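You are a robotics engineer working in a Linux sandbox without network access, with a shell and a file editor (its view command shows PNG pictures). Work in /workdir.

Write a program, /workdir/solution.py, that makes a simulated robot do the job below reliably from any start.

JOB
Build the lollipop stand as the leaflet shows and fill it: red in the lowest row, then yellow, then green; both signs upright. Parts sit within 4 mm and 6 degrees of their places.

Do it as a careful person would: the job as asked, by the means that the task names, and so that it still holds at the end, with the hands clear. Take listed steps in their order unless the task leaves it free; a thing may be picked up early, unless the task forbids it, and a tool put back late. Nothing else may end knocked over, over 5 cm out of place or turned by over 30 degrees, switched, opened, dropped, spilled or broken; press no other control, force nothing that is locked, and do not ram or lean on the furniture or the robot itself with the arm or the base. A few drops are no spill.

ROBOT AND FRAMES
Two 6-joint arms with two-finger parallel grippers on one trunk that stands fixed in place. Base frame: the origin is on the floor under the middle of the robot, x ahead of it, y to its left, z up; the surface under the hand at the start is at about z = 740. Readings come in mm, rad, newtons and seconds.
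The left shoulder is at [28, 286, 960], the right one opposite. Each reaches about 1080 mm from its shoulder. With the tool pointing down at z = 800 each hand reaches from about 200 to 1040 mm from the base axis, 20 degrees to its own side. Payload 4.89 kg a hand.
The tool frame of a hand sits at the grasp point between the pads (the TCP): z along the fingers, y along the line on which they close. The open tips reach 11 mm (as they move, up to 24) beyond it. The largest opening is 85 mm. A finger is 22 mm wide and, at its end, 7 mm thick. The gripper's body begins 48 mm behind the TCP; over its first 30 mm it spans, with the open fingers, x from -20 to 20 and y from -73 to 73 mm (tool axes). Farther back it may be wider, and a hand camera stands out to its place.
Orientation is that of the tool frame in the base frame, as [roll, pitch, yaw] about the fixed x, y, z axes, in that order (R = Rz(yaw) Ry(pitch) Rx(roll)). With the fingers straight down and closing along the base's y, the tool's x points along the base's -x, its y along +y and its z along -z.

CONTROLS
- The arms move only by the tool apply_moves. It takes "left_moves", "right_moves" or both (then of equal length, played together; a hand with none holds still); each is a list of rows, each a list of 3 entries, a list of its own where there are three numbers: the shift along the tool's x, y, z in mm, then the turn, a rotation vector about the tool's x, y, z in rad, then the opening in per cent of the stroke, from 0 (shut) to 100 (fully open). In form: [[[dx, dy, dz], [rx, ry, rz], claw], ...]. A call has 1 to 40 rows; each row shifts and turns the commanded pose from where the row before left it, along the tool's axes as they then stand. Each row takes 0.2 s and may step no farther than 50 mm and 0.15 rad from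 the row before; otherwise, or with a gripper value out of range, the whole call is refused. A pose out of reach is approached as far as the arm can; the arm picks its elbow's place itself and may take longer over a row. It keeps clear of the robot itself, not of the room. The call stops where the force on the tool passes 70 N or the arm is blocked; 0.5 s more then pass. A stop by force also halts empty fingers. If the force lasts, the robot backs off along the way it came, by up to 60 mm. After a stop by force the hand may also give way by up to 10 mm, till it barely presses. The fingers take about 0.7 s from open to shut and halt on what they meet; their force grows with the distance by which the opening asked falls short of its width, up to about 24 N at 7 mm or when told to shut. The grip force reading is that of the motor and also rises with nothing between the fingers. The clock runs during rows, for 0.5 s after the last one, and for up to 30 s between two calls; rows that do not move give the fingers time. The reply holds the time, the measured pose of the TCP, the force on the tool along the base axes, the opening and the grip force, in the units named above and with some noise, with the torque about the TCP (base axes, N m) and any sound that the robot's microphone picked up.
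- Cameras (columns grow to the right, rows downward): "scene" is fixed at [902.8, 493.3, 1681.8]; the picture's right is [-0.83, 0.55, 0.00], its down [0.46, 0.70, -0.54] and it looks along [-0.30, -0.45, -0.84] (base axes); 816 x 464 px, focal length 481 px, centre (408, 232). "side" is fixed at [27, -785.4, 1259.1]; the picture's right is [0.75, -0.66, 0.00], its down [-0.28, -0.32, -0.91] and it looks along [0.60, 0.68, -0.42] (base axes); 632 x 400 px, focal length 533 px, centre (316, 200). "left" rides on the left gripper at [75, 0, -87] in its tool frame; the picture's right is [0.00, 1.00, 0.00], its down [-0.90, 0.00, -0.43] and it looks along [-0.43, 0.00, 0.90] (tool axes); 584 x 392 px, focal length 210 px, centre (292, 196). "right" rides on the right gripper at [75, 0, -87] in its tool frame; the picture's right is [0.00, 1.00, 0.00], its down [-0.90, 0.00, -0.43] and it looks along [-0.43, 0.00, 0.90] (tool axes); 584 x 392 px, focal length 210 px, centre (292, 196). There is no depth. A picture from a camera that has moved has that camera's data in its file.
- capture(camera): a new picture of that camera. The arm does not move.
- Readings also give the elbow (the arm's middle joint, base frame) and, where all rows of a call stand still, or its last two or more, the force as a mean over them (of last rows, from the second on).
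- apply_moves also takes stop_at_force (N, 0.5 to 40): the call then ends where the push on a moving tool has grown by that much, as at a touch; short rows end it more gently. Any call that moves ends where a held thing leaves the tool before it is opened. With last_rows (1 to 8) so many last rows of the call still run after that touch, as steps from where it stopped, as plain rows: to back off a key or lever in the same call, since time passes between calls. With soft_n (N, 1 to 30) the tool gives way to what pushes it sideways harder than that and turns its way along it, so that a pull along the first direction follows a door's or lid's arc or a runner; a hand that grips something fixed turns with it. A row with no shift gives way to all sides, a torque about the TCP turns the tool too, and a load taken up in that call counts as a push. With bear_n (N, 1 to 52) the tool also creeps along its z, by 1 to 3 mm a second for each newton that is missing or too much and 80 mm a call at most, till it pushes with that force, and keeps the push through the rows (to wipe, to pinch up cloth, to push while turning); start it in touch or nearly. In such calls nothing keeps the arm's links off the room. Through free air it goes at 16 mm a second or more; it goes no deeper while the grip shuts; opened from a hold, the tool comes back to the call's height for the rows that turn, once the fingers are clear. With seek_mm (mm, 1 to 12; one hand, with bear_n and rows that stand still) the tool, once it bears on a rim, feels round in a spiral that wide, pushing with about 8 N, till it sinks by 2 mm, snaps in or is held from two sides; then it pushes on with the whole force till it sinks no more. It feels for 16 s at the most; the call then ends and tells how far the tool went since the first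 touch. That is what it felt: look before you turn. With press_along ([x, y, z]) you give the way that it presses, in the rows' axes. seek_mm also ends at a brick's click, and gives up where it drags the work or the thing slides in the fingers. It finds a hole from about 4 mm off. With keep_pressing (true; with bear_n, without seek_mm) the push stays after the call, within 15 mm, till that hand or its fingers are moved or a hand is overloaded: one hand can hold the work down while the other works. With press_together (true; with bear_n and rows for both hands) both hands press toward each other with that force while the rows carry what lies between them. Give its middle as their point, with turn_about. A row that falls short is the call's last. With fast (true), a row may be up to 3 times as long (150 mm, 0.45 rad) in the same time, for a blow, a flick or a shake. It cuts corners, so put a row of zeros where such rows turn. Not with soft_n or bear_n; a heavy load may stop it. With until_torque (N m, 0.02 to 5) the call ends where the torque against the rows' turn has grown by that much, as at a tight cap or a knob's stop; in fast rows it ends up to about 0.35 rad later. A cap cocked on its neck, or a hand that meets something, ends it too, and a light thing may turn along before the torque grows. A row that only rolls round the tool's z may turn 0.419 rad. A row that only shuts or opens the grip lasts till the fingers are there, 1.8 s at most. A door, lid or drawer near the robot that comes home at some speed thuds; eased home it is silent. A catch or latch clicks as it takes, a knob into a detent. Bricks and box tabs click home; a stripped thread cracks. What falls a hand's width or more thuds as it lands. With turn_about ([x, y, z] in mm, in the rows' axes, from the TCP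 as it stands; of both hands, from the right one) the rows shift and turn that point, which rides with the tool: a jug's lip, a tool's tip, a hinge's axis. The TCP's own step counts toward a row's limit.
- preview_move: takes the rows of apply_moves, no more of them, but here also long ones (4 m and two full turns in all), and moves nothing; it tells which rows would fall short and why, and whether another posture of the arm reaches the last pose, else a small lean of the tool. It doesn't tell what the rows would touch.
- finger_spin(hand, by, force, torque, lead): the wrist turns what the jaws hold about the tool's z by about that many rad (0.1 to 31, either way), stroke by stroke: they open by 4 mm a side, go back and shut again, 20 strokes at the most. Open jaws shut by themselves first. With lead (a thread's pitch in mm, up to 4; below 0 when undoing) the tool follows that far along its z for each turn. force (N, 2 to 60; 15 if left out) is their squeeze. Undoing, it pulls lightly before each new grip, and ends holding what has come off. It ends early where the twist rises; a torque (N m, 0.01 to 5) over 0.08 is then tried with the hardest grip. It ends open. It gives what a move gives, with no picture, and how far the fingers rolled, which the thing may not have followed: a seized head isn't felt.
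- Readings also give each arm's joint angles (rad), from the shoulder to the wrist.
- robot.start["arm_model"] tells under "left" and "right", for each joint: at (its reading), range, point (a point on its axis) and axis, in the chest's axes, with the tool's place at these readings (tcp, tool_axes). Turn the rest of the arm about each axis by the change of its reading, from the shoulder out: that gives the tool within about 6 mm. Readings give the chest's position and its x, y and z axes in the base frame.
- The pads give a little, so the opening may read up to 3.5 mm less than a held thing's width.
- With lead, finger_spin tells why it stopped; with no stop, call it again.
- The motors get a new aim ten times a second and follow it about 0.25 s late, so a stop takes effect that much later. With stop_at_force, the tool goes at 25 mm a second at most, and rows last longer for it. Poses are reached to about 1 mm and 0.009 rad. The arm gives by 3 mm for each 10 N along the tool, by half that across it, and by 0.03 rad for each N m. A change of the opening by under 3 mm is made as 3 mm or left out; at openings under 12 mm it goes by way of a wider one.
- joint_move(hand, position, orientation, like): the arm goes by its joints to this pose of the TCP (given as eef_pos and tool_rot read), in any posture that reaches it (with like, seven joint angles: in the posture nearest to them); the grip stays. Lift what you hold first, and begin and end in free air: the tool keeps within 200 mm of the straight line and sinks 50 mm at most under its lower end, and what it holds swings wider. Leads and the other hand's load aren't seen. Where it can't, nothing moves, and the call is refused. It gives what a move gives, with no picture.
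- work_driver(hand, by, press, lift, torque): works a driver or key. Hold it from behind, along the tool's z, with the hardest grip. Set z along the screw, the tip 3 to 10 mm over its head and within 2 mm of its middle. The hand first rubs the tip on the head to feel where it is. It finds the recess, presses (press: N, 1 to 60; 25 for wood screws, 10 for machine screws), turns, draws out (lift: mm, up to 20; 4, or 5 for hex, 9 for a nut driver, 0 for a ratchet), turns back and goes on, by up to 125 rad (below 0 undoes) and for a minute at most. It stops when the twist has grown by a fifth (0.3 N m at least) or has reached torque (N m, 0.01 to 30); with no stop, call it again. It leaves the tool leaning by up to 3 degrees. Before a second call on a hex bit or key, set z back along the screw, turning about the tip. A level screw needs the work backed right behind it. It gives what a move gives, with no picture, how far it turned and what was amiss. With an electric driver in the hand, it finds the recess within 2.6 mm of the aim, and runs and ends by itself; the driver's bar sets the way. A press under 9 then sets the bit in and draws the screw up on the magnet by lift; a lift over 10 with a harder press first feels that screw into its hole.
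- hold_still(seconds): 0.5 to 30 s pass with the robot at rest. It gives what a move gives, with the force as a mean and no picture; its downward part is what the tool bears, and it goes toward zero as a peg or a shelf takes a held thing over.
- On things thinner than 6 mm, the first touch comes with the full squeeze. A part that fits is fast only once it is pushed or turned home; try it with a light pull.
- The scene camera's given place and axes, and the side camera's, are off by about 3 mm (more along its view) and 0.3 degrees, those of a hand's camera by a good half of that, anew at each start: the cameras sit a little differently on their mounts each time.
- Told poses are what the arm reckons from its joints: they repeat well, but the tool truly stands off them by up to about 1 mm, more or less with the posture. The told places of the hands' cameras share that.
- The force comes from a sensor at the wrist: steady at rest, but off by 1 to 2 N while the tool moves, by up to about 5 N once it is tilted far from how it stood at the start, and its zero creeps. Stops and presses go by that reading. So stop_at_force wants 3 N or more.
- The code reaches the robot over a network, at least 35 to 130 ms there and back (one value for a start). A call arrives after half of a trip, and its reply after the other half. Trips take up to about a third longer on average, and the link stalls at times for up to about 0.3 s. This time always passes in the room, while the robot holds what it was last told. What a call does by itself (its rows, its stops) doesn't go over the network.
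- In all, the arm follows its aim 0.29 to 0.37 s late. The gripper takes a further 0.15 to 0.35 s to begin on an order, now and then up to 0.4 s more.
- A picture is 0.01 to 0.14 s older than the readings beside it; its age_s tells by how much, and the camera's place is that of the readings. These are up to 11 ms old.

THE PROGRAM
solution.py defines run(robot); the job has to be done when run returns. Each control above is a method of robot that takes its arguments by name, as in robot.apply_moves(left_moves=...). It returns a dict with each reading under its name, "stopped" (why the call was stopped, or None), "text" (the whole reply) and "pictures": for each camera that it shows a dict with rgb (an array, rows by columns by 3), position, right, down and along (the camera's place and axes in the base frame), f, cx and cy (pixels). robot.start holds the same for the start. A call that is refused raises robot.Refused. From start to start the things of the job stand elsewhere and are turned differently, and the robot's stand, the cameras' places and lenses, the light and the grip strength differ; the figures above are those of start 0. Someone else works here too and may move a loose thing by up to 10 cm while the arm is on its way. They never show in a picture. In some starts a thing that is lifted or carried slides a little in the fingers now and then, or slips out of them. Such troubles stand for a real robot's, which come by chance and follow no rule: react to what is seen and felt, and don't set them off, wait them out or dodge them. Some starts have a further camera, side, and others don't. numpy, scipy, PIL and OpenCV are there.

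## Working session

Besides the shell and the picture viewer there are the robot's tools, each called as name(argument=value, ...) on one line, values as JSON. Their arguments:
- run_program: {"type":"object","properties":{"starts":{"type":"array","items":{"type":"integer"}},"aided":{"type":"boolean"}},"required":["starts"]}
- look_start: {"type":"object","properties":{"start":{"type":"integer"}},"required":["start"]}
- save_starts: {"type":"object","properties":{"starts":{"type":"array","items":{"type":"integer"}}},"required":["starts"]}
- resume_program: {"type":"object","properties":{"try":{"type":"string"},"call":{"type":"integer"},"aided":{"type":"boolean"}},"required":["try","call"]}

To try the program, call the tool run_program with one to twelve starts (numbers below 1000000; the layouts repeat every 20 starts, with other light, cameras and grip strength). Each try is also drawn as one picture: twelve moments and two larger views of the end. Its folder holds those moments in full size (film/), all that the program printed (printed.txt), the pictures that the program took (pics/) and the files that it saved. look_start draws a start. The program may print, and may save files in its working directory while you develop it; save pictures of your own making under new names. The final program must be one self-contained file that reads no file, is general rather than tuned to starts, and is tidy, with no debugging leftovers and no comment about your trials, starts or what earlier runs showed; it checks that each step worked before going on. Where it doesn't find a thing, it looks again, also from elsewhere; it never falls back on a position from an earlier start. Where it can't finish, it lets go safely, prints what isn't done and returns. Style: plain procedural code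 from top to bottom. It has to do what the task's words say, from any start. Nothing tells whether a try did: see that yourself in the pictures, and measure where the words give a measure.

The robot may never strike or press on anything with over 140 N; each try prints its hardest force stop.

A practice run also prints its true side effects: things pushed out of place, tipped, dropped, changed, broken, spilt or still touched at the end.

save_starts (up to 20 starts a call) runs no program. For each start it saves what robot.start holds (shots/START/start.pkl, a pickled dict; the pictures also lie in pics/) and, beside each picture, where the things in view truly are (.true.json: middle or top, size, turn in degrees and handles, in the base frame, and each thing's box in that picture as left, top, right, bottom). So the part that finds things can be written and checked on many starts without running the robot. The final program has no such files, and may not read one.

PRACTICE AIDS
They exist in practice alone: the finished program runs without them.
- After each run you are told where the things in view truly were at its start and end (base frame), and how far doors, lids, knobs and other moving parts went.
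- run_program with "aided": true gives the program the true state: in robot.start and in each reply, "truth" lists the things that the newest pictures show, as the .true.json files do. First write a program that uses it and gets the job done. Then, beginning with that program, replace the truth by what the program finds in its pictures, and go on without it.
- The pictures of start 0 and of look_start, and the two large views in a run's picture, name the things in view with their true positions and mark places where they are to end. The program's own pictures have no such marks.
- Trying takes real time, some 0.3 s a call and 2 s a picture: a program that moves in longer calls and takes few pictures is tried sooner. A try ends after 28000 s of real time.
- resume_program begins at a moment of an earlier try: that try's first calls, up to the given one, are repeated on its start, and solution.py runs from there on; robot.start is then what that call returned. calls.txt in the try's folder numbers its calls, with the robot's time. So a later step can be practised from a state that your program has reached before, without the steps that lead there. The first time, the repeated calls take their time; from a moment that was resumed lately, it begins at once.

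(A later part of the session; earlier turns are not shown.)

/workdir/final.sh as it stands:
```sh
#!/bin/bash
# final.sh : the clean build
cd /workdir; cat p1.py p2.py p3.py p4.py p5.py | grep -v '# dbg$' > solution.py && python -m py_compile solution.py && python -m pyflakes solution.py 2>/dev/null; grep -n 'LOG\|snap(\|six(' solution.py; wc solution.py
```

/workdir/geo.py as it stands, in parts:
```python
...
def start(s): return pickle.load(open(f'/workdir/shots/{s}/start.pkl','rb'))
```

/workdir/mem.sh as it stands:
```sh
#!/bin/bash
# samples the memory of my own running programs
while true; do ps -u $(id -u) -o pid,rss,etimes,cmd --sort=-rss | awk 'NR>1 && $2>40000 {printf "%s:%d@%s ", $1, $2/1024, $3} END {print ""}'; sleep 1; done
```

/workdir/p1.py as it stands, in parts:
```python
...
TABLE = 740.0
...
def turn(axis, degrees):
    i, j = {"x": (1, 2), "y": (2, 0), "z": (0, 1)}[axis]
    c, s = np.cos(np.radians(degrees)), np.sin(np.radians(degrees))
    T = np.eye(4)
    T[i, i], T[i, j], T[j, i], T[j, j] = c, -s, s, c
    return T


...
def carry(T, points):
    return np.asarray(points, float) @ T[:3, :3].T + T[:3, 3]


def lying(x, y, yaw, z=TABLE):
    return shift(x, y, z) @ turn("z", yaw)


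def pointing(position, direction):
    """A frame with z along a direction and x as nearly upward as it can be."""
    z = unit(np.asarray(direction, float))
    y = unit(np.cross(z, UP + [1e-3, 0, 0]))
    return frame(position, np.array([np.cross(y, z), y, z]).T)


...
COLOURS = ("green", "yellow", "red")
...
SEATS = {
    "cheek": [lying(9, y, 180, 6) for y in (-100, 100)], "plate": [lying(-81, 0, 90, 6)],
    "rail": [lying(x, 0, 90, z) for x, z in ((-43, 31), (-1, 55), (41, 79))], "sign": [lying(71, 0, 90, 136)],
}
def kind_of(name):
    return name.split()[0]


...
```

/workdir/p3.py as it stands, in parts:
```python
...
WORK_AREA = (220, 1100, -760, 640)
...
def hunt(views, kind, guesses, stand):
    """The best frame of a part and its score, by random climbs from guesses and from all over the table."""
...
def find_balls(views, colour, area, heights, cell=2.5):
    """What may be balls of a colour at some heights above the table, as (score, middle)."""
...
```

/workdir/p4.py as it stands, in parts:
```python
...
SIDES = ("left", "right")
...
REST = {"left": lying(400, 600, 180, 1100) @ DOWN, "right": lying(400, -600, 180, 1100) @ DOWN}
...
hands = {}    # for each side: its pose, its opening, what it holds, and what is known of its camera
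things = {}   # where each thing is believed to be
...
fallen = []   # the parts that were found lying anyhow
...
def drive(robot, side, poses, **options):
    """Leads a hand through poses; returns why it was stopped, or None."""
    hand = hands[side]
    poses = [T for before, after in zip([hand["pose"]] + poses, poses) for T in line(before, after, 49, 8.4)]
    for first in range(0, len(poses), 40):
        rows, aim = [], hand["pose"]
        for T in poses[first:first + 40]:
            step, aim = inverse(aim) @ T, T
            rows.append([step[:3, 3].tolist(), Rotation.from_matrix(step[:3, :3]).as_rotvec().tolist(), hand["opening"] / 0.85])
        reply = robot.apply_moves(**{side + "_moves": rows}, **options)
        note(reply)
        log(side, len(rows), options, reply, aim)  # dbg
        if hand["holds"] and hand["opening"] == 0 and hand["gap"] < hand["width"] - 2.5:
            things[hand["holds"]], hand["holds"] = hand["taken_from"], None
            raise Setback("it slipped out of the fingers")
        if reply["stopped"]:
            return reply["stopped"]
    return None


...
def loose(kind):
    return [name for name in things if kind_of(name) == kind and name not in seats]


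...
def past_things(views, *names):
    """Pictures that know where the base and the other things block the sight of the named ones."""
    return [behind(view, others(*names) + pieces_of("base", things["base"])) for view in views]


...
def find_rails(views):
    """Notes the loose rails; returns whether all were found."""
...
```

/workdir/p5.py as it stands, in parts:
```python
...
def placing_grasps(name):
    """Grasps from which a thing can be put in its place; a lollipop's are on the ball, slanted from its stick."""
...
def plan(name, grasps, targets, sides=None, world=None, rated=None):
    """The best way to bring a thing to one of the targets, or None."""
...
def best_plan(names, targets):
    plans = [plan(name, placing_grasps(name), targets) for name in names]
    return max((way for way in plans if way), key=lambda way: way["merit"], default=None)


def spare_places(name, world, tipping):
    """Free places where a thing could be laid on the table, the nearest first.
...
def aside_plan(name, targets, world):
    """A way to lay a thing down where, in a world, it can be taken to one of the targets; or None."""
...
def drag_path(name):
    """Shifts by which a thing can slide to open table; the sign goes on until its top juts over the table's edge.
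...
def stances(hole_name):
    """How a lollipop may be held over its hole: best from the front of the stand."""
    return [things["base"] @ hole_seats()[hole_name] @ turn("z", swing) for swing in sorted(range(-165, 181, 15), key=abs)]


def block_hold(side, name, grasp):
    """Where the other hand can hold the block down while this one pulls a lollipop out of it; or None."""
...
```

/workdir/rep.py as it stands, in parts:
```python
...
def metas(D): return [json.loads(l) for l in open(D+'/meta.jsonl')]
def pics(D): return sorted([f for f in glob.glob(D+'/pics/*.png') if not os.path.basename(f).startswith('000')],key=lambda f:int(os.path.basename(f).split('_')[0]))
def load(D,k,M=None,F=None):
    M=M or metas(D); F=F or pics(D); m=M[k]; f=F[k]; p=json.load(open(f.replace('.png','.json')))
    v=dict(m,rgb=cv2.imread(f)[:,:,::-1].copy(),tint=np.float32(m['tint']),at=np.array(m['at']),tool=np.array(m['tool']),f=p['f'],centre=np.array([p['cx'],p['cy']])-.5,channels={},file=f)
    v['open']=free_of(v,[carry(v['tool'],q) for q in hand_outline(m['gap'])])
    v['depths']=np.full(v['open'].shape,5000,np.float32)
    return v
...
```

```bash
cd /workdir && cat > t10.py <<'EOF'
exec(open('rep.py').read())
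import tracemalloc
def LOG(*a): pass
D='runs/032_start32'; M=metas(D); F=pics(D)
def setup():
    m=next((m for m in M if sum(kind_of(k) in COLOURS for k in m['things'])==12 and 'block' in m['things']),None)
    things.clear(); things.update({k:np.array(a) for k,a in m['things'].items()})
    for s in SIDES: hands[s]=dict(pose=REST[s],holds=None,gap=85,opening=85,engaged=False,width=0)
def T(label,f):
    tracemalloc.start(); t=time.time(); r=f(); p=tracemalloc.get_traced_memory()[1]; tracemalloc.stop()
    print(label,'peak MB',p>>20,round(time.time()-t,1),'s'); return r
setup(); print(list(things))
views=[load(D,k,M,F) for k in range(6)]
T('drag lolly',lambda:drag_path('yellow 1'))
things['cheek 1']=lying(420,0,10,TABLE+3)@turn('x',90)
T('drag cheek',lambda:drag_path('cheek 1'))
setup(); things['sign']=lying(420,0,10,TABLE+2)@turn('x',90)
T('drag sign',lambda:drag_path('sign'))
fallen.append('sign')
tg=[things['base']@SEATS['sign'][0]]
T('plan sign',lambda:plan('sign',placing_grasps('sign'),tg))
T('aside sign',lambda:aside_plan('sign',tg,things))
T('spare sign',lambda:spare_places('sign',things,True))
setup()
T('spare rail',lambda:spare_places('rail 1',things,False))
T('spare cheek',lambda:spare_places('cheek 1',things,True))
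T('aside lolly',lambda:aside_plan('yellow 1',stances('yellow lollipop 2'),things))
T('best lolly',lambda:best_plan(loose('yellow'),stances('yellow lollipop 2')))
for k in ('cheek','sign','rail'): T('hunt '+k,lambda:hunt(views,k,[np.eye(4)],things['base']))
T('balls',lambda:find_balls(views,'red',WORK_AREA,(13,27,41,60,80)))
T('past',lambda:past_things(views,'red 1'))
T('rails',lambda:find_rails(views))
things['red 1']=pointing(carry(things['block'],(73,-60,82)),(0.02,0,-1))
T('hold',lambda:block_hold('right','red 1',placing_grasps('red 1')[0][1]))
EOF
python t10.py
```

```text
['leaflet', 'base', 'rack', 'cheek 1', 'cheek 2', 'plate', 'sign', 'block', 'rail 1', 'rail 2', 'rail 3', 'green 1', 'green 2', 'green 3', 'green 4', 'yellow 1', 'yellow 2', 'yellow 3', 'yellow 4', 'red 1', 'red 2', 'red 3', 'red 4']
drag lolly peak MB 44 2.9 s
drag cheek peak MB 43 2.9 s
drag sign peak MB 47 3.0 s
plan sign peak MB 9 0.2 s
aside sign peak MB 11 0.2 s
spare sign peak MB 21 1.0 s
spare rail peak MB 8 0.1 s
spare cheek peak MB 48 1.8 s
aside lolly peak MB 13 2.0 s
best lolly peak MB 1 1.2 s
hunt cheek peak MB 49 1.1 s
hunt sign peak MB 75 1.7 s
hunt rail peak MB 35 2.3 s
balls peak MB 39 0.3 s
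past peak MB 7 0.3 s
rails peak MB 37 0.8 s
hold peak MB 8 0.2 s
```

```bash
cd /workdir && ./final.sh && tail -3 solution.py && cp solution.py good_056.py; (timeout 3000 ./mem.sh > mem.log 2>&1 &)
```

```text
  2026  13991 104600 solution.py
            go(robot, side, REST[side], 85)
        except Setback as trouble:
            print(f"The {side} arm is not at rest: {trouble}")
```

run_program(starts=[229,230,231,232,233,234,236,237,238,239])

```text
start 229: the program ran to its end; ended at 1294 s after 623 calls; force stops 0; side effects: none; picture: runs/056_start229/film.png
truly, at the start (base frame, mm): stand base middle [600.0, 85.0, 749.0], turned -90.0 degrees; stepped cheek middle [682.0, 433.0, 826.0], turned -106.0 degrees; stepped cheek middle [638.0, 446.0, 826.0], turned -106.0 degrees; price plate middle [604.0, 326.0, 767.0], turned -106.0 degrees; pink sign middle [714.0, 383.0, 793.0], turned -106.0 degrees; white rail middle [523.0, 404.0, 752.0], turned 85.0 degrees; strawberry lollipop middle [427.0, -57.0, 748.0], turned -122.0 degrees; strawberry lollipop middle [730.0, -199.0, 748.0], turned 86.0 degrees; strawberry lollipop middle [769.0, -343.0, 748.0], turned 179.0 degrees; strawberry lollipop middle [348.0, -183.0, 748.0], turned -91.0 degrees; white rail middle [336.0, 279.0, 752.0], turned 136.0 degrees; lemon lollipop middle [381.0, -94.0, 748.0], turned 149.0 degrees; lemon lollipop middle [409.0, 84.0, 748.0], turned -145.0 degrees; lemon lollipop middle [524.0, -87.0, 748.0], turned 116.0 degrees; lemon lollipop middle [747.0, 167.0, 748.0], turned -57.0 degrees; white rail middle [862.0, 360.0, 752.0], turned 90.0 degrees
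truly, at the end (base frame, mm): stand base middle [600.0, 85.0, 749.0], turned -90.0 degrees; stepped cheek middle [609.0, 186.0, 826.0], turned 0.0 degrees; stepped cheek middle [609.0, -14.0, 826.0], turned 0.0 degrees; price plate middle [519.0, 85.0, 767.0], turned -90.0 degrees; pink sign middle [671.0, 86.0, 923.0], turned -90.0 degrees; white rail middle [557.0, 85.0, 783.0], turned 90.0 degrees; strawberry lollipop middle [555.0, 18.0, 821.0], turned 73.0 degrees; strawberry lollipop middle [556.0, 110.0, 821.0], turned 76.0 degrees; strawberry lollipop middle [555.0, 63.0, 821.0], turned 77.0 degrees; strawberry lollipop middle [556.0, 156.0, 821.0], turned 104.0 degrees; white rail middle [641.0, 85.0, 831.0], turned 90.0 degrees; lemon lollipop middle [597.0, 63.0, 845.0], turned 75.0 degrees; lemon lollipop middle [597.0, 18.0, 845.0], turned 75.0 degrees; lemon lollipop middle [597.0, 155.0, 845.0], turned 104.0 degrees; lemon lollipop middle [597.0, 108.0, 845.0], turned 74.0 degrees; white rail middle [599.0, 85.0, 807.0], turned 90.0 degrees
green lollipop 2: there is no clear way
The stand is built and filled.

start 230: the program ran to its end; ended at 1397 s after 682 calls; force stops 0; side effects: none; picture: runs/056_start230/film.png
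truly, at the start (base frame, mm): stand base middle [406.0, -44.0, 749.0], turned 103.0 degrees; stepped cheek middle [757.0, 239.0, 826.0], turned -90.0 degrees; stepped cheek middle [711.0, 239.0, 826.0], turned -90.0 degrees; price plate middle [710.0, 114.0, 767.0], turned -90.0 degrees; pink sign middle [800.0, 198.0, 793.0], turned -90.0 degrees; white rail middle [418.0, 240.0, 752.0], turned -99.0 degrees; strawberry lollipop middle [687.0, -3.0, 748.0], turned -44.0 degrees; strawberry lollipop middle [723.0, -92.0, 748.0], turned -97.0 degrees; strawberry lollipop middle [391.0, -256.0, 748.0], turned -130.0 degrees; strawberry lollipop middle [779.0, -332.0, 748.0], turned -28.0 degrees; white rail middle [553.0, 272.0, 752.0], turned -99.0 degrees; lemon lollipop middle [704.0, -442.0, 748.0], turned -47.0 degrees; lemon lollipop middle [667.0, -179.0, 748.0], turned 127.0 degrees; lemon lollipop middle [770.0, -280.0, 748.0], turned -12.0 degrees; lemon lollipop middle [429.0, -347.0, 748.0], turned 98.0 degrees; white rail middle [643.0, 175.0, 752.0], turned -88.0 degrees
truly, at the end (base frame, mm): stand base middle [406.0, -44.0, 749.0], turned 103.0 degrees; stepped cheek middle [420.0, -144.0, 826.0], turned -167.0 degrees; stepped cheek middle [376.0, 51.0, 826.0], turned -167.0 degrees; price plate middle [486.0, -27.0, 767.0], turned 103.0 degrees; pink sign middle [338.0, -61.0, 923.0], turned 103.0 degrees; white rail middle [367.0, -54.0, 831.0], turned 103.0 degrees; strawberry lollipop middle [435.0, 34.0, 821.0], turned -62.0 degrees; strawberry lollipop middle [445.0, -13.0, 821.0], turned -93.0 degrees; strawberry lollipop middle [465.0, -100.0, 821.0], turned -124.0 degrees; strawberry lollipop middle [456.0, -57.0, 821.0], turned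 -122.0 degrees; white rail middle [408.0, -45.0, 807.0], turned 103.0 degrees; lemon lollipop middle [425.0, -113.0, 845.0], turned -107.0 degrees; lemon lollipop middle [400.0, -21.0, 845.0], turned -77.0 degrees; lemon lollipop middle [411.0, -65.0, 845.0], turned -90.0 degrees; lemon lollipop middle [394.0, 25.0, 845.0], turned -63.0 degrees; white rail middle [449.0, -35.0, 783.0], turned 103.0 degrees
a cheek: it does not sit right
The stand is built and filled.

start 231: the program ran to its end; ended at 1656 s after 837 calls; force stops 0; side effects: none; picture: runs/056_start231/film.png
truly, at the start (base frame, mm): stand base middle [659.0, 58.0, 749.0], turned -92.0 degrees; stepped cheek middle [771.0, 406.0, 826.0], turned -92.0 degrees; stepped cheek middle [725.0, 407.0, 826.0], turned -92.0 degrees; price plate middle [721.0, 282.0, 767.0], turned -92.0 degrees; pink sign middle [814.0, 364.0, 793.0], turned -92.0 degrees; white rail middle [562.0, 319.0, 752.0], turned -89.0 degrees; strawberry lollipop middle [570.0, -298.0, 748.0], turned -26.0 degrees; strawberry lollipop middle [469.0, -105.0, 748.0], turned -146.0 degrees; strawberry lollipop middle [839.0, 37.0, 748.0], turned -159.0 degrees; strawberry lollipop middle [504.0, -370.0, 748.0], turned -159.0 degrees; white rail middle [630.0, 358.0, 752.0], turned -89.0 degrees; lemon lollipop middle [814.0, -253.0, 748.0], turned -161.0 degrees; lemon lollipop middle [810.0, -174.0, 748.0], turned -102.0 degrees; lemon lollipop middle [858.0, -403.0, 748.0], turned 179.0 degrees; lemon lollipop middle [426.0, -222.0, 748.0], turned -35.0 degrees; white rail middle [430.0, 165.0, 752.0], turned 77.0 degrees
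truly, at the end (base frame, mm): stand base middle [659.0, 58.0, 749.0], turned -92.0 degrees; stepped cheek middle [671.0, 158.0, 826.0], turned -2.0 degrees; stepped cheek middle [664.0, -42.0, 826.0], turned -2.0 degrees; price plate middle [578.0, 60.0, 767.0], turned -92.0 degrees; pink sign middle [814.0, 364.0, 793.0], turned -92.0 degrees; white rail middle [615.0, 59.0, 783.0], turned -92.0 degrees; strawberry lollipop middle [570.0, -298.0, 748.0], turned -26.0 degrees; strawberry lollipop middle [469.0, -105.0, 748.0], turned -146.0 degrees; strawberry lollipop middle [839.0, 37.0, 748.0], turned -159.0 degrees; strawberry lollipop middle [504.0, -370.0, 748.0], turned -159.0 degrees; white rail middle [657.0, 58.0, 807.0], turned -92.0 degrees; lemon lollipop middle [653.0, -10.0, 845.0], turned 103.0 degrees; lemon lollipop middle [657.0, 34.0, 845.0], turned -46.0 degrees; lemon lollipop middle [897.0, -367.0, 748.0], turned -175.0 degrees; lemon lollipop middle [657.0, 82.0, 845.0], turned 43.0 degrees; white rail middle [700.0, 57.0, 831.0], turned 88.0 degrees
yellow lollipop 3: it slipped out of the fingers
yellow lollipop 4: no grasp is free
yellow lollipop 4: it slipped out of the fingers
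yellow lollipop 4: no loose one is to be seen
yellow lollipop 4: no loose one is to be seen
yellow lollipop 4: no loose one is to be seen
yellow lollipop 4: no grasp is free
yellow lollipop 4: no loose one is to be seen
yellow lollipop 4: no loose one is to be seen
yellow lollipop 4: no loose one is to be seen
yellow lollipop 4: no grasp is free
yellow lollipop 4: no loose one is to be seen
yellow lollipop 4: no loose one is to be seen
Not done: yellow lollipop 4, and the steps after it.

start 232: the program ran to its end; ended at 7260 s after 2861 calls; force stops 0; side effects: none; picture: runs/056_start232/film.png
truly, at the start (base frame, mm): stand base middle [671.0, -80.0, 749.0], turned -179.0 degrees; stepped cheek middle [808.0, 235.0, 826.0], turned -88.0 degrees; stepped cheek middle [762.0, 233.0, 826.0], turned -88.0 degrees; price plate middle [767.0, 108.0, 767.0], turned -88.0 degrees; pink sign middle [854.0, 196.0, 793.0], turned -88.0 degrees; white rail middle [468.0, 130.0, 752.0], turned -80.0 degrees; strawberry lollipop middle [387.0, -154.0, 748.0], turned 178.0 degrees; strawberry lollipop middle [461.0, -38.0, 748.0], turned 98.0 degrees; strawberry lollipop middle [772.0, -344.0, 748.0], turned 170.0 degrees; strawberry lollipop middle [736.0, -350.0, 748.0], turned -176.0 degrees; white rail middle [544.0, 157.0, 752.0], turned -84.0 degrees; lemon lollipop middle [448.0, -346.0, 748.0], turned -78.0 degrees; lemon lollipop middle [705.0, -263.0, 748.0], turned -179.0 degrees; lemon lollipop middle [580.0, -577.0, 748.0], turned -159.0 degrees; lemon lollipop middle [753.0, -481.0, 748.0], turned -15.0 degrees; white rail middle [693.0, 168.0, 752.0], turned -87.0 degrees
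truly, at the end (base frame, mm): stand base middle [671.0, -80.0, 749.0], turned -179.0 degrees; stepped cheek middle [821.0, 16.0, 769.0], turned -65.0 degrees; stepped cheek middle [571.0, -90.0, 826.0], turned -89.0 degrees; price plate middle [787.0, 101.0, 767.0], turned -84.0 degrees; pink sign middle [873.0, 194.0, 793.0], turned -84.0 degrees; white rail middle [468.0, 130.0, 752.0], turned -80.0 degrees; strawberry lollipop middle [387.0, -154.0, 748.0], turned 178.0 degrees; strawberry lollipop middle [461.0, -38.0, 748.0], turned 98.0 degrees; strawberry lollipop middle [772.0, -344.0, 748.0], turned 170.0 degrees; strawberry lollipop middle [736.0, -350.0, 748.0], turned -176.0 degrees; white rail middle [544.0, 157.0, 752.0], turned -84.0 degrees; lemon lollipop middle [448.0, -346.0, 748.0], turned -78.0 degrees; lemon lollipop middle [705.0, -263.0, 748.0], turned -179.0 degrees; lemon lollipop middle [580.0, -577.0, 748.0], turned -159.0 degrees; lemon lollipop middle [753.0, -481.0, 748.0], turned -15.0 degrees; white rail middle [693.0, 168.0, 752.0], turned -87.0 degrees
a cheek: it slipped out of the fingers
a cheek: no grasp is free
a cheek: no grasp is free
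a cheek: no grasp is free
a cheek: no grasp is free
a cheek: no grasp is free
a cheek: no grasp is free
a cheek: no grasp is free
a cheek: no grasp is free
a cheek: no grasp is free
a cheek: no grasp is free
a cheek: no grasp is free
Not done: a cheek, and the steps after it.

start 233: the program ran to its end; ended at 1274 s after 613 calls; force stops 0; side effects: none; picture: runs/056_start233/film.png
truly, at the start (base frame, mm): stand base middle [670.0, -33.0, 749.0], turned -114.0 degrees; stepped cheek middle [761.0, 313.0, 826.0], turned -94.0 degrees; stepped cheek middle [715.0, 316.0, 826.0], turned -94.0 degrees; price plate middle [706.0, 192.0, 767.0], turned -94.0 degrees; pink sign middle [802.0, 270.0, 793.0], turned -94.0 degrees; white rail middle [437.0, 279.0, 752.0], turned -124.0 degrees; strawberry lollipop middle [739.0, -366.0, 748.0], turned -137.0 degrees; strawberry lollipop middle [410.0, 51.0, 748.0], turned 24.0 degrees; strawberry lollipop middle [778.0, -400.0, 748.0], turned -151.0 degrees; strawberry lollipop middle [701.0, -255.0, 748.0], turned 18.0 degrees; white rail middle [572.0, 279.0, 752.0], turned -85.0 degrees; lemon lollipop middle [455.0, -193.0, 748.0], turned 30.0 degrees; lemon lollipop middle [774.0, -242.0, 748.0], turned -50.0 degrees; lemon lollipop middle [707.0, -437.0, 748.0], turned -13.0 degrees; lemon lollipop middle [408.0, -344.0, 748.0], turned 24.0 degrees; white rail middle [653.0, 278.0, 752.0], turned -91.0 degrees
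truly, at the end (base frame, mm): stand base middle [670.0, -33.0, 749.0], turned -114.0 degrees; stepped cheek middle [720.0, 55.0, 826.0], turned -24.0 degrees; stepped cheek middle [637.0, -128.0, 826.0], turned -24.0 degrees; price plate middle [596.0, 0.0, 767.0], turned -114.0 degrees; pink sign middle [735.0, -62.0, 923.0], turned -114.0 degrees; white rail middle [669.0, -33.0, 807.0], turned -114.0 degrees; strawberry lollipop middle [621.0, -33.0, 821.0], turned 80.0 degrees; strawberry lollipop middle [602.0, -75.0, 821.0], turned 80.0 degrees; strawberry lollipop middle [641.0, 9.0, 821.0], turned 51.0 degrees; strawberry lollipop middle [659.0, 50.0, 821.0], turned 50.0 degrees; white rail middle [708.0, -50.0, 831.0], turned -114.0 degrees; lemon lollipop middle [659.0, -51.0, 845.0], turned 79.0 degrees; lemon lollipop middle [676.0, -11.0, 845.0], turned 51.0 degrees; lemon lollipop middle [695.0, 29.0, 845.0], turned -157.0 degrees; lemon lollipop middle [639.0, -95.0, 845.0], turned 79.0 degrees; white rail middle [631.0, -15.0, 783.0], turned -114.0 degrees
a rail: the fingers did not close on it
The stand is built and filled.

start 234: the program ran to its end; ended at 1349 s after 675 calls; force stops 0; side effects: none; picture: runs/056_start234/film.png
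truly, at the start (base frame, mm): stand base middle [600.0, -15.0, 749.0], turned -90.0 degrees; stepped cheek middle [746.0, 366.0, 826.0], turned -78.0 degrees; stepped cheek middle [701.0, 356.0, 826.0], turned -78.0 degrees; price plate middle [728.0, 234.0, 767.0], turned -78.0 degrees; pink sign middle [798.0, 336.0, 793.0], turned -78.0 degrees; white rail middle [345.0, 135.0, 752.0], turned -102.0 degrees; strawberry lollipop middle [664.0, -161.0, 748.0], turned -66.0 degrees; strawberry lollipop middle [436.0, -70.0, 748.0], turned -99.0 degrees; strawberry lollipop middle [423.0, -330.0, 748.0], turned -23.0 degrees; strawberry lollipop middle [720.0, -455.0, 748.0], turned 180.0 degrees; white rail middle [535.0, 268.0, 752.0], turned -70.0 degrees; lemon lollipop middle [761.0, -110.0, 748.0], turned 58.0 degrees; lemon lollipop middle [758.0, -157.0, 748.0], turned 61.0 degrees; lemon lollipop middle [590.0, -168.0, 748.0], turned -70.0 degrees; lemon lollipop middle [762.0, -311.0, 748.0], turned -145.0 degrees; white rail middle [625.0, 292.0, 752.0], turned -86.0 degrees
truly, at the end (base frame, mm): stand base middle [600.0, -15.0, 749.0], turned -90.0 degrees; stepped cheek middle [610.0, 85.0, 826.0], turned 0.0 degrees; stepped cheek middle [609.0, -115.0, 826.0], turned 0.0 degrees; price plate middle [519.0, -15.0, 767.0], turned -90.0 degrees; pink sign middle [671.0, -16.0, 923.0], turned -90.0 degrees; white rail middle [599.0, -15.0, 807.0], turned -90.0 degrees; strawberry lollipop middle [556.0, 56.0, 821.0], turned 74.0 degrees; strawberry lollipop middle [560.0, -83.0, 821.0], turned 76.0 degrees; strawberry lollipop middle [556.0, 10.0, 821.0], turned 77.0 degrees; strawberry lollipop middle [556.0, -41.0, 821.0], turned 105.0 degrees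; white rail middle [558.0, -15.0, 783.0], turned -90.0 degrees; lemon lollipop middle [597.0, 6.0, 845.0], turned 75.0 degrees; lemon lollipop middle [597.0, -39.0, 845.0], turned 76.0 degrees; lemon lollipop middle [597.0, 53.0, 845.0], turned 77.0 degrees; lemon lollipop middle [597.0, -86.0, 845.0], turned 104.0 degrees; white rail middle [642.0, -15.0, 831.0], turned -90.0 degrees
a rail: the fingers met something on their way
The stand is built and filled.

start 236: the program ran to its end; ended at 1332 s after 677 calls; force stops 0; side effects: none; picture: runs/056_start236/film.png
truly, at the start (base frame, mm): stand base middle [576.0, -16.0, 749.0], turned -95.0 degrees; stepped cheek middle [804.0, 307.0, 826.0], turned -71.0 degrees; stepped cheek middle [761.0, 292.0, 826.0], turned -71.0 degrees; price plate middle [803.0, 174.0, 767.0], turned -71.0 degrees; pink sign middle [859.0, 284.0, 793.0], turned -71.0 degrees; white rail middle [536.0, 301.0, 752.0], turned -87.0 degrees; strawberry lollipop middle [448.0, -301.0, 748.0], turned -90.0 degrees; strawberry lollipop middle [614.0, -404.0, 764.0], turned 38.0 degrees; strawberry lollipop middle [611.0, -480.0, 748.0], turned 170.0 degrees; strawberry lollipop middle [751.0, -309.0, 748.0], turned 173.0 degrees; white rail middle [638.0, 263.0, 752.0], turned 112.0 degrees; lemon lollipop middle [761.0, -121.0, 748.0], turned -165.0 degrees; lemon lollipop middle [386.0, -210.0, 748.0], turned -2.0 degrees; lemon lollipop middle [525.0, -371.0, 748.0], turned -178.0 degrees; lemon lollipop middle [761.0, -10.0, 748.0], turned -122.0 degrees; white rail middle [369.0, 179.0, 752.0], turned -87.0 degrees
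truly, at the end (base frame, mm): stand base middle [576.0, -16.0, 749.0], turned -95.0 degrees; stepped cheek middle [593.0, 83.0, 826.0], turned -5.0 degrees; stepped cheek middle [577.0, -116.0, 826.0], turned -5.0 degrees; price plate middle [495.0, -9.0, 767.0], turned -95.0 degrees; pink sign middle [647.0, -22.0, 923.0], turned -95.0 degrees; white rail middle [617.0, -19.0, 831.0], turned -95.0 degrees; strawberry lollipop middle [537.0, 56.0, 821.0], turned 72.0 degrees; strawberry lollipop middle [534.0, 12.0, 821.0], turned -48.0 degrees; strawberry lollipop middle [533.0, -34.0, 821.0], turned 59.0 degrees; strawberry lollipop middle [525.0, -80.0, 821.0], turned 100.0 degrees; white rail middle [533.0, -13.0, 783.0], turned 85.0 degrees; lemon lollipop middle [567.0, -86.0, 845.0], turned 101.0 degrees; lemon lollipop middle [571.0, -40.0, 845.0], turned 101.0 degrees; lemon lollipop middle [578.0, 52.0, 845.0], turned 40.0 degrees; lemon lollipop middle [575.0, 5.0, 845.0], turned 100.0 degrees; white rail middle [575.0, -15.0, 807.0], turned -95.0 degrees
yellow lollipop 2: the fingers met something on their way
yellow lollipop 4: no grasp is free
The stand is built and filled.

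start 237: the program ran to its end; ended at 2643 s after 1323 calls; force stops 1, the hardest at 70 N; side effects: none; picture: runs/056_start237/film.png
truly, at the start (base frame, mm): stand base middle [650.0, 29.0, 749.0], turned 176.0 degrees; stepped cheek middle [749.0, 361.0, 826.0], turned -95.0 degrees; stepped cheek middle [703.0, 365.0, 826.0], turned -95.0 degrees; price plate middle [692.0, 241.0, 767.0], turned -95.0 degrees; pink sign middle [789.0, 317.0, 793.0], turned -95.0 degrees; white rail middle [536.0, 334.0, 752.0], turned -102.0 degrees; strawberry lollipop middle [444.0, -109.0, 748.0], turned 121.0 degrees; strawberry lollipop middle [656.0, -464.0, 748.0], turned -42.0 degrees; strawberry lollipop middle [516.0, -261.0, 748.0], turned -1.0 degrees; strawberry lollipop middle [685.0, -269.0, 790.0], turned -109.0 degrees; white rail middle [322.0, 70.0, 752.0], turned 113.0 degrees; lemon lollipop middle [713.0, -186.0, 748.0], turned -155.0 degrees; lemon lollipop middle [780.0, -148.0, 748.0], turned -15.0 degrees; lemon lollipop middle [624.0, -434.0, 748.0], turned -117.0 degrees; lemon lollipop middle [754.0, -278.0, 748.0], turned 115.0 degrees; white rail middle [634.0, 300.0, 752.0], turned -86.0 degrees
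truly, at the end (base frame, mm): stand base middle [650.0, 29.0, 749.0], turned 176.0 degrees; stepped cheek middle [750.0, 13.0, 826.0], turned -94.0 degrees; stepped cheek middle [550.0, 26.0, 826.0], turned -94.0 degrees; price plate middle [655.0, 109.0, 767.0], turned 177.0 degrees; pink sign middle [792.0, 317.0, 794.0], turned -95.0 degrees; white rail middle [648.0, -13.0, 831.0], turned 176.0 degrees; strawberry lollipop middle [628.0, 75.0, 821.0], turned 27.0 degrees; strawberry lollipop middle [582.0, 74.0, 821.0], turned -2.0 degrees; strawberry lollipop middle [514.0, -259.0, 748.0], turned -1.0 degrees; strawberry lollipop middle [675.0, 71.0, 821.0], turned 41.0 degrees; white rail middle [653.0, 72.0, 783.0], turned -4.0 degrees; lemon lollipop middle [627.0, 31.0, 845.0], turned 28.0 degrees; lemon lollipop middle [579.0, 32.0, 845.0], turned -1.0 degrees; lemon lollipop middle [722.0, 26.0, 845.0], turned -48.0 degrees; lemon lollipop middle [674.0, 26.0, 845.0], turned 12.0 degrees; white rail middle [650.0, 29.0, 807.0], turned 177.0 degrees
freeing the lollipops: it slipped out of the fingers
yellow lollipop 3: it is not where it was seen
yellow lollipop 4: no grasp is free
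red lollipop 2: it slipped out of the fingers
red lollipop 2: it slipped out of the fingers
red lollipop 4: no loose one is to be seen
red lollipop 4: no loose one is to be seen
red lollipop 4: no loose one is to be seen
red lollipop 4: no loose one is to be seen
red lollipop 4: no loose one is to be seen
red lollipop 4: no loose one is to be seen
red lollipop 4: no loose one is to be seen
red lollipop 4: no loose one is to be seen
red lollipop 4: no loose one is to be seen
red lollipop 4: no loose one is to be seen
red lollipop 4: no loose one is to be seen
red lollipop 4: no loose one is to be seen
Not done: red lollipop 4, and the steps after it.

start 238: the program ran to its end; ended at 1980 s after 953 calls; force stops 0; side effects: lemon lollipop on the floor; picture: runs/056_start238/film.png
truly, at the start (base frame, mm): stand base middle [600.0, -65.0, 749.0], turned -90.0 degrees; stepped cheek middle [726.0, 293.0, 826.0], turned -90.0 degrees; stepped cheek middle [680.0, 292.0, 826.0], turned -90.0 degrees; price plate middle [681.0, 167.0, 767.0], turned -90.0 degrees; pink sign middle [771.0, 253.0, 793.0], turned -90.0 degrees; white rail middle [550.0, 290.0, 752.0], turned 91.0 degrees; strawberry lollipop middle [687.0, -450.0, 748.0], turned -77.0 degrees; strawberry lollipop middle [774.0, -338.0, 748.0], turned 17.0 degrees; strawberry lollipop middle [712.0, -331.0, 748.0], turned 21.0 degrees; strawberry lollipop middle [464.0, -409.0, 748.0], turned 41.0 degrees; white rail middle [387.0, -2.0, 752.0], turned -129.0 degrees; lemon lollipop middle [762.0, -238.0, 748.0], turned -68.0 degrees; lemon lollipop middle [774.0, -157.0, 748.0], turned -98.0 degrees; lemon lollipop middle [556.0, -226.0, 748.0], turned -75.0 degrees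; lemon lollipop middle [401.0, -264.0, 748.0], turned 124.0 degrees; white rail middle [632.0, 276.0, 752.0], turned 91.0 degrees
truly, at the end (base frame, mm): stand base middle [600.0, -65.0, 749.0], turned -90.0 degrees; stepped cheek middle [610.0, 35.0, 826.0], turned 0.0 degrees; stepped cheek middle [610.0, -165.0, 826.0], turned 0.0 degrees; price plate middle [519.0, -65.0, 767.0], turned -90.0 degrees; pink sign middle [771.0, 253.0, 793.0], turned -90.0 degrees; white rail middle [600.0, -65.0, 807.0], turned 90.0 degrees; strawberry lollipop middle [687.0, -450.0, 748.0], turned -77.0 degrees; strawberry lollipop middle [774.0, -338.0, 748.0], turned 17.0 degrees; strawberry lollipop middle [712.0, -331.0, 748.0], turned 21.0 degrees; strawberry lollipop middle [464.0, -409.0, 748.0], turned 41.0 degrees; white rail middle [558.0, -64.0, 783.0], turned -90.0 degrees; lemon lollipop middle [602.0, -88.0, 845.0], turned 46.0 degrees; lemon lollipop middle [88.0, -184.0, 8.0], turned -71.0 degrees; lemon lollipop middle [598.0, -43.0, 845.0], turned 73.0 degrees; lemon lollipop middle [602.0, -133.0, 845.0], turned 105.0 degrees; white rail middle [642.0, -65.0, 831.0], turned 90.0 degrees
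yellow lollipop 4: it slipped out of the fingers
yellow lollipop 4: no loose one is to be seen
yellow lollipop 4: no loose one is to be seen
yellow lollipop 4: no loose one is to be seen
yellow lollipop 4: no loose one is to be seen
yellow lollipop 4: no loose one is to be seen
yellow lollipop 4: no loose one is to be seen
yellow lollipop 4: no loose one is to be seen
yellow lollipop 4: no loose one is to be seen
yellow lollipop 4: no loose one is to be seen
yellow lollipop 4: no loose one is to be seen
yellow lollipop 4: no loose one is to be seen
Not done: yellow lollipop 4, and the steps after it.

start 239: the program ran to its end; ended at 1516 s after 729 calls; force stops 0; side effects: none; picture: runs/056_start239/film.png
truly, at the start (base frame, mm): stand base middle [589.0, 110.0, 749.0], turned -179.0 degrees; stepped cheek middle [812.0, 430.0, 826.0], turned -86.0 degrees; stepped cheek middle [766.0, 427.0, 826.0], turned -86.0 degrees; price plate middle [775.0, 302.0, 767.0], turned -86.0 degrees; pink sign middle [859.0, 394.0, 793.0], turned -86.0 degrees; white rail middle [371.0, 322.0, 752.0], turned 90.0 degrees; strawberry lollipop middle [470.0, -341.0, 748.0], turned -61.0 degrees; strawberry lollipop middle [780.0, -30.0, 748.0], turned 19.0 degrees; strawberry lollipop middle [535.0, -342.0, 748.0], turned 99.0 degrees; strawberry lollipop middle [362.0, -180.0, 748.0], turned -39.0 degrees; white rail middle [469.0, 361.0, 752.0], turned -94.0 degrees; lemon lollipop middle [785.0, -334.0, 748.0], turned -75.0 degrees; lemon lollipop middle [626.0, -48.0, 748.0], turned 107.0 degrees; lemon lollipop middle [449.0, -92.0, 748.0], turned -152.0 degrees; lemon lollipop middle [507.0, -49.0, 748.0], turned 129.0 degrees; white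 rail middle [576.0, 407.0, 752.0], turned -96.0 degrees
truly, at the end (base frame, mm): stand base middle [589.0, 110.0, 749.0], turned -179.0 degrees; stepped cheek middle [690.0, 103.0, 826.0], turned -89.0 degrees; stepped cheek middle [490.0, 99.0, 826.0], turned -89.0 degrees; price plate middle [588.0, 191.0, 767.0], turned 1.0 degrees; pink sign middle [591.0, 39.0, 923.0], turned -179.0 degrees; white rail middle [590.0, 68.0, 831.0], turned 1.0 degrees; strawberry lollipop middle [613.0, 155.0, 821.0], turned -16.0 degrees; strawberry lollipop middle [566.0, 155.0, 821.0], turned 2.0 degrees; strawberry lollipop middle [659.0, 156.0, 821.0], turned 15.0 degrees; strawberry lollipop middle [518.0, 154.0, 821.0], turned -14.0 degrees; white rail middle [590.0, 111.0, 807.0], turned -179.0 degrees; lemon lollipop middle [565.0, 112.0, 845.0], turned 0.0 degrees; lemon lollipop middle [656.0, 114.0, 845.0], turned 16.0 degrees; lemon lollipop middle [519.0, 111.0, 845.0], turned -1.0 degrees; lemon lollipop middle [610.0, 112.0, 845.0], turned -14.0 degrees; white rail middle [589.0, 153.0, 783.0], turned -179.0 degrees
red lollipop 1: the fingers did not close on it
The stand is built and filled.
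```

```bash
cd /workdir; pkill -f mem.sh; awk '{for(i=1;i<=NF;i++){split($i,a,"[:@]"); if(a[2]>m)m=a[2]}} END{print "max rss",m}' mem.log; python - <<'EOF'
import cv2,glob,numpy as np
ims=[]
for s in (231,232,237,238):
    f=sorted(glob.glob(f'runs/056_start{s}/film/*.png'))[-1]
    im=cv2.imread(f); cv2.putText(im,str(s),(5,20),0,.7,(0,255,255),2); ims.append(im)
cv2.imwrite('v/a.png',np.vstack([np.hstack(ims[:2]),np.hstack(ims[2:])]))
EOF
```

```text
max rss 251
```

View /workdir/v/a.png

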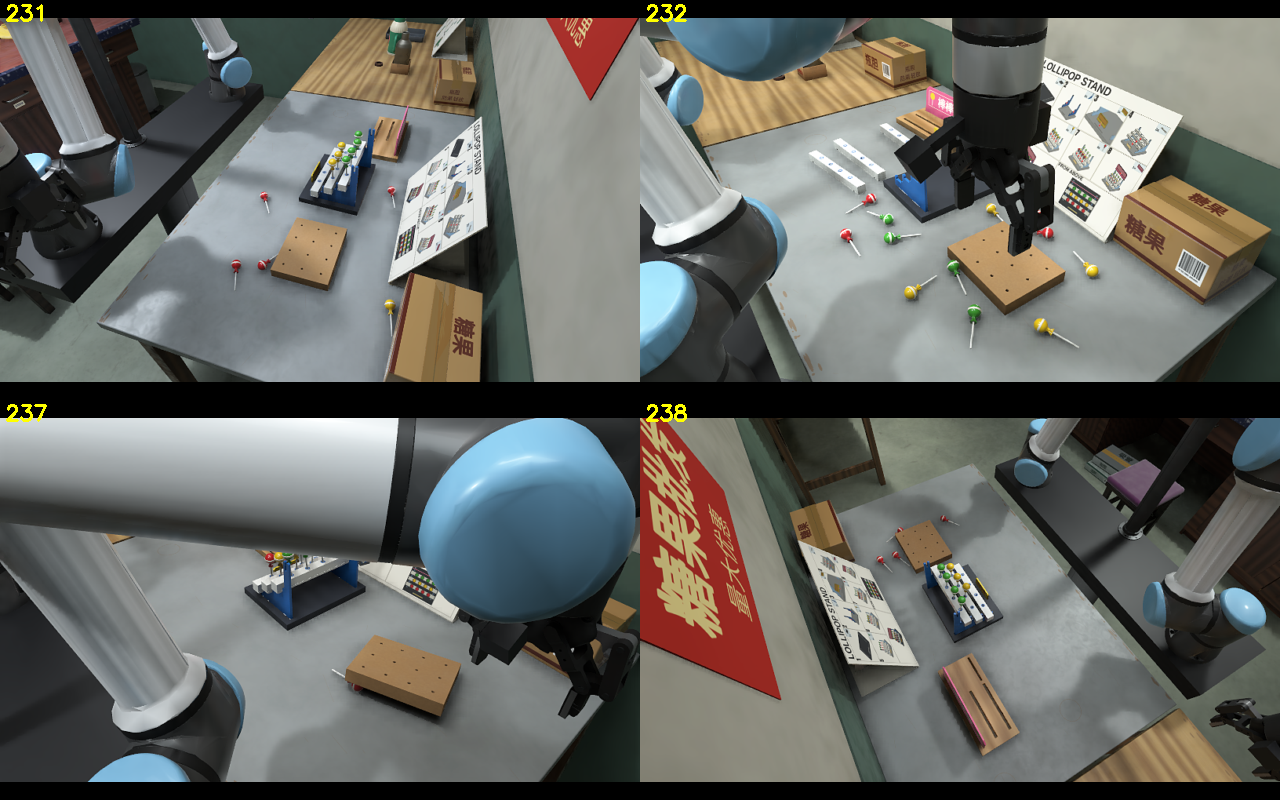

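```bash
cd /workdir && cat > mt.py <<'EOF'
# montage of a run's pictures: mt.py dir first last [step] [scale]
import sys,glob,os,cv2,numpy as np
D=sys.argv[1]; a,b=int(sys.argv[2]),int(sys.argv[3]); st=int(sys.argv[4]) if len(sys.argv)>4 else 1; sc=float(sys.argv[5]) if len(sys.argv)>5 else .55
F=sorted([f for f in glob.glob(f'runs/{D}/pics/*.png') if a<=int(os.path.basename(f).split('_')[0])<=b],key=lambda f:int(os.path.basename(f).split('_')[0]))[::st]
ims=[]
for f in F:
    im=cv2.resize(cv2.imread(f),(int(584*sc),int(392*sc)),interpolation=cv2.INTER_AREA); cv2.putText(im,os.path.basename(f)[:-4],(3,14),0,.45,(0,255,255),1); ims.append(im)
c=int(1300/(584*sc)); ims+=[np.zeros_like(ims[0])]*(-len(ims)%c)
cv2.imwrite('v/a.png',np.vstack([np.hstack(ims[i:i+c]) for i in range(0,len(ims),c)])); print(len(F))
EOF
python - <<'EOF'
import glob,os,json
for s in (238,231):
    F=sorted(glob.glob(f'/workdir/runs/056_start{s}/pics/*.json'),key=lambda f:int(os.path.basename(f).split('_')[0]))
    print(s,' '.join(os.path.basename(f)[:-5].replace('_right','r').replace('_left','l')+str([int(x) for x in json.load(open(f))['position']]).replace(' ','') for f in F if 480<int(os.path.basename(f).split('_')[0])<680))
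EOF
sed -n 440,520p runs/056_start238/calls.txt | tr '\n' ';' | sed 's/apply_moves/m/g;s/ s / /g'
```

```text
238 486r[425,-134,955] 490r[683,-277,933] 495r[725,-256,926] 499r[491,-25,929] 508r[449,-2,956] 512r[524,-492,942] 517r[551,-513,926] 521r[471,-42,901] 526r[414,-43,917] 530r[800,-206,925] 541r[480,-355,1163] 543r[635,-355,1147] 545r[635,-55,1147] 547r[481,-55,1163] 551l[479,305,1163] 554l[634,305,1147] 558r[538,43,1040] 560r[474,-66,1040] 563r[537,-175,1040] 565r[747,-27,1029] 567r[660,155,963] 570r[439,97,962] 573r[379,-125,963] 576r[542,-288,963] 578r[764,-228,964] 582r[743,-458,933] 584r[660,-374,934] 586r[574,-460,934] 588r[658,-543,934] 590r[520,-444,1164] 592r[675,-445,1147] 595r[675,-145,1147] 597r[520,-144,1164] 602l[520,213,1163] 605l[674,215,1147] 609r[538,43,1041] 611r[475,-66,1040] 613r[537,-174,1039] 618l[800,49,963] 620l[600,164,962] 622l[402,48,963] 625l[401,-180,964] 627l[541,-288,963] 630l[450,258,1164] 632l[606,259,1147] 636r[451,-399,1163] 638r[605,-400,1147] 641r[605,-99,1146] 643r[450,-99,1164] 645r[537,43,1040] 647r[475,-65,1040] 649r[537,-175,1040] 652r[707,40,1030] 655r[541,156,964] 657r[378,-7,962] 659r[438,-228,963] 662r[661,-288,962] 664r[823,-125,962] 667r[744,-459,934] 669r[660,-373,934] 671r[575,-459,933] 673r[660,-543,934] 675r[510,-399,1163] 678r[665,-400,1147]
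231 483r[451,-272,932] 488r[405,-277,926] 492r[532,85,930] 500r[484,86,957] 510r[481,-355,1164] 512r[635,-355,1147] 515r[635,-54,1147] 517r[479,-55,1163] 522l[480,305,1164] 525l[634,303,1147] 528l[601,169,1040] 530l[532,62,1041] 532l[591,-49,1040] 539r[683,-366,855] 549r[520,-445,1164] 551r[675,-446,1146] 553r[675,-146,1147] 556r[520,-145,1163] 559l[518,215,1163] 561l[675,213,1147] 564l[600,168,1040] 566l[532,62,1040] 568l[590,-50,1040] 570l[858,172,963] 572l[658,287,964] 574l[460,172,962] 576l[459,-57,963] 578l[658,-173,963] 581l[450,258,1164] 583l[605,259,1147] 589r[450,-399,1163] 592r[605,-400,1147] 594r[605,-100,1148] 597r[451,-101,1164] 601l[599,169,1040] 603l[532,62,1040] 605l[591,-49,1039] 608l[908,457,995] 611l[823,542,996] 614l[739,458,996] 616l[823,373,996] 621r[545,256,963] 623r[436,116,962] 625r[497,-105,962] 628r[720,-165,962] 631r[860,-58,964] 634r[511,-400,1164] 636r[666,-401,1147] 638r[665,-100,1147] 640r[509,-100,1162] 645l[509,260,1163] 648l[664,258,1146] 650l[600,169,1041] 653l[532,63,1041] 655l[590,-49,1040] 657l[773,256,963] 659l[543,256,963] 662l[428,58,963] 665l[544,-141,964] 667l[733,-72,1031] 670l[479,304,1163] 673l[634,305,1147] 677r[480,-356,1163] 679r[636,-354,1147]
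440 916.4 m;441 917.4 m;442 918.7 m;443 918.9 capture;444 920.8 m;445 923.4 m;446 925.0 m;447 926.9 m;448 927.1 capture;449 933.8 m;450 934.8 m;451 936.5 m;452 936.7 capture;453 937.9 m;454 939.9 m;455 940.9 m;456 941.8 m;457 945.4 m;458 946.8 m;459 948.8 m;460 948.9 capture;461 954.6 m;462 955.6 m;463 956.9 m;464 957.1 capture;465 959.0 m;466 961.6 m;467 963.1 m;468 965.1 m;469 965.2 capture;470 971.7 m;471 972.7 m;472 974.5 m;473 974.6 capture;474 975.6 m;475 979.2 m;476 980.6 m;477 982.6 m;478 982.7 capture;479 989.6 m;480 990.6 m;481 991.9 m;482 992.2 capture;483 994.1 m;484 996.7 m;485 998.1 m;486 1000.0 m;487 1008.4 m;488 1009.9 m;489 1011.9 m;490 1015.9 m;491 1017.8 m;492 1018.0 capture;493 1019.8 m;494 1019.9 capture;495 1022.2 m;496 1022.3 capture;497 1024.1 m;498 1024.3 capture;499 1027.6 m;500 1028.6 m;501 1031.9 m;502 1032.0 capture;503 1034.0 m;504 1035.9 m;505 1036.0 capture;506 1039.7 m;507 1043.3 m;508 1044.2 m;509 1044.4 capture;510 1046.8 m;511 1046.9 capture;512 1049.3 m;513 1049.4 capture;514 1061.7 m;515 1061.8 capture;516 1063.9 m;517 1064.0 capture;518 1066.6 m;519 1067.5 m;520 1067.7 capture;
```

```bash
cd /workdir && sed -n '75,$p' p1.py; python - <<'EOF'
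import cv2,numpy as np
fs=['492_right','512_right','539_right','551_right','592_right','679_right']
ims=[]
for f in fs:
    im=cv2.imread(f'runs/056_start231/pics/{f}.png'); cv2.putText(im,f,(3,14),0,.5,(0,255,255),1); ims.append(cv2.resize(im,None,fx=.8,fy=.8,interpolation=cv2.INTER_AREA))
cv2.imwrite('v/a.png',np.vstack([np.hstack(ims[:3]),np.hstack(ims[3:])]))
EOF
```

```text
def box(x0, x1, y0, y1, z0, z1):
    """The eight corners of a box; 4, 2 and 1 are the neighbours of corner 0 along x, y and z."""
    return np.array(list(itertools.product((x0, x1), (y0, y1), (z0, z1))), float)


# Tool pointing down, with its camera on the +x side.
DOWN = turn("x", 180)
DIRECTIONS = np.array([(turn("z", a) @ turn("y", dip))[:3, 0] for dip in range(-39, 90, 3)
                       for a in np.arange(0, 360, 1.5 / np.cos(np.radians(dip)))])

# ---------------------------------------------------------------- the parts
# Each part has its origin under its middle. The base's x runs from front to back; the other parts
# have x along their length (a cheek's toward its low end) and y through their thickness.

SHAPES = {
    "base": [box(-94, 94, -122, 122, 0, 18)],
    "block": [box(-75, 75, -95, 95, 0, 28)],
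    "rack": [box(-63, 63, -134, 134, 0, 18)],
    "rail": [box(-118, 118, -12, 12, 0, 25)],
    "plate": [box(-40, 40, -2, 2, 0, 38), box(-37, 37, -2, 2, 0, 42)],
    "sign": [box(-118, 118, -2, 2, 0, 85), box(-113, 113, -2, 2, 0, 90), box(-108, 108, -2, 2, 0, 95)],
    "cheek": [box(a, b, -3, 3, 0, top) for a, b, top in (
        (-72, -64.5, 160), (-59.5, -52, 160), (-72, -52, 140), (-72, -44.6, 85), (-72, -10, 78), (-19.4, -10, 85),
        (-72, -2.6, 61), (-72, 32, 54), (22.6, 32, 61), (-72, 39.4, 37), (-72, 72, 30), (64.6, 72, 37))],
    # The leaflet, from the middle of its foot, with its prop, the carton beside it and the wall behind it.
    "leaflet": [carry(turn("y", 30), box(0, 6, -212, 212, 0, 308)), box(150, 260, -212, 212, 0, 268),
                box(-5, 260, -640, -212, 0, 125), box(205, 400, -1100, 900, 0, 900)],
}
COLOURS = ("green", "yellow", "red")
SHAPES.update({colour: [box(-11, 11, -11, 11, -12, 12), box(-2, 2, -2, 2, 12, 71)] for colour in COLOURS})
HOLES = (-69.0, -23.0, 23.0, 69.0)
BLOCK_HOLES = np.array([(x, y, 28.0) for x in (-50, 0, 50) for y in HOLES])
RAIL_HOLES = np.array([(x, 0.0, 25.0) for x in HOLES])
BALL, STICK, STICK_RADIUS, HOLE_DEPTH = 12.5, 71.0, 2.0, 17.0
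WRAPPER = ((0, 12.0), (6, 8.3), (11, 4.8), (16, 3.3), (20, 4.5))

# Where the parts stand in the rack, and where they belong on the base.
IN_RACK = {
    "cheek 1": lying(-45, 40, 90, 6), "cheek 2": lying(1, 40, 90, 6),
    "plate": lying(-45, -85, 90, 6), "sign": lying(45, 0, 90, 6),
}
SEATS = {
    "cheek": [lying(9, y, 180, 6) for y in (-100, 100)], "plate": [lying(-81, 0, 90, 6)],
    "rail": [lying(x, 0, 90, z) for x, z in ((-43, 31), (-1, 55), (41, 79))], "sign": [lying(71, 0, 90, 136)],
}


def kind_of(name):
    return name.split()[0]


def middle_of(name):
    corners = np.vstack(SHAPES[kind_of(name)])
    return (corners.min(0) + corners.max(0)) / 2


def turned(name, axis, degrees):
    """A turn of a part about an axis through its middle."""
    return shift(*middle_of(name)) @ turn(axis, degrees) @ shift(*-middle_of(name))


def pieces_of(name, T):
    return [carry(T, piece) for piece in SHAPES[kind_of(name)]]


# ---------------------------------------------------------------- the hand

def tip_reach(gap):
    """How far the finger tips stand beyond the TCP at an opening."""
    return np.sqrt(57.15 ** 2 - (gap / 2 - 4.9) ** 2) - 32.4


def hand_outline(gap):
    """Convex pieces, in the tool frame, that cover the hand as its own camera sees it."""
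    face, tip = gap / 2, tip_reach(gap)
    pieces = [box(-21, 21, -42, 42, -80, -47)]
    for side in (-1, 1):
        pad = box(-11, 11, face, face + 12, tip - 38, tip)
        link = np.vstack([box(-15, 15, face - 3, face + 33, tip - 52, tip - 38), box(-20, 20, 5, 72, -80, -60)])
        pieces += [pad * [1, side, 1], link * [1, side, 1]]
    return pieces
```

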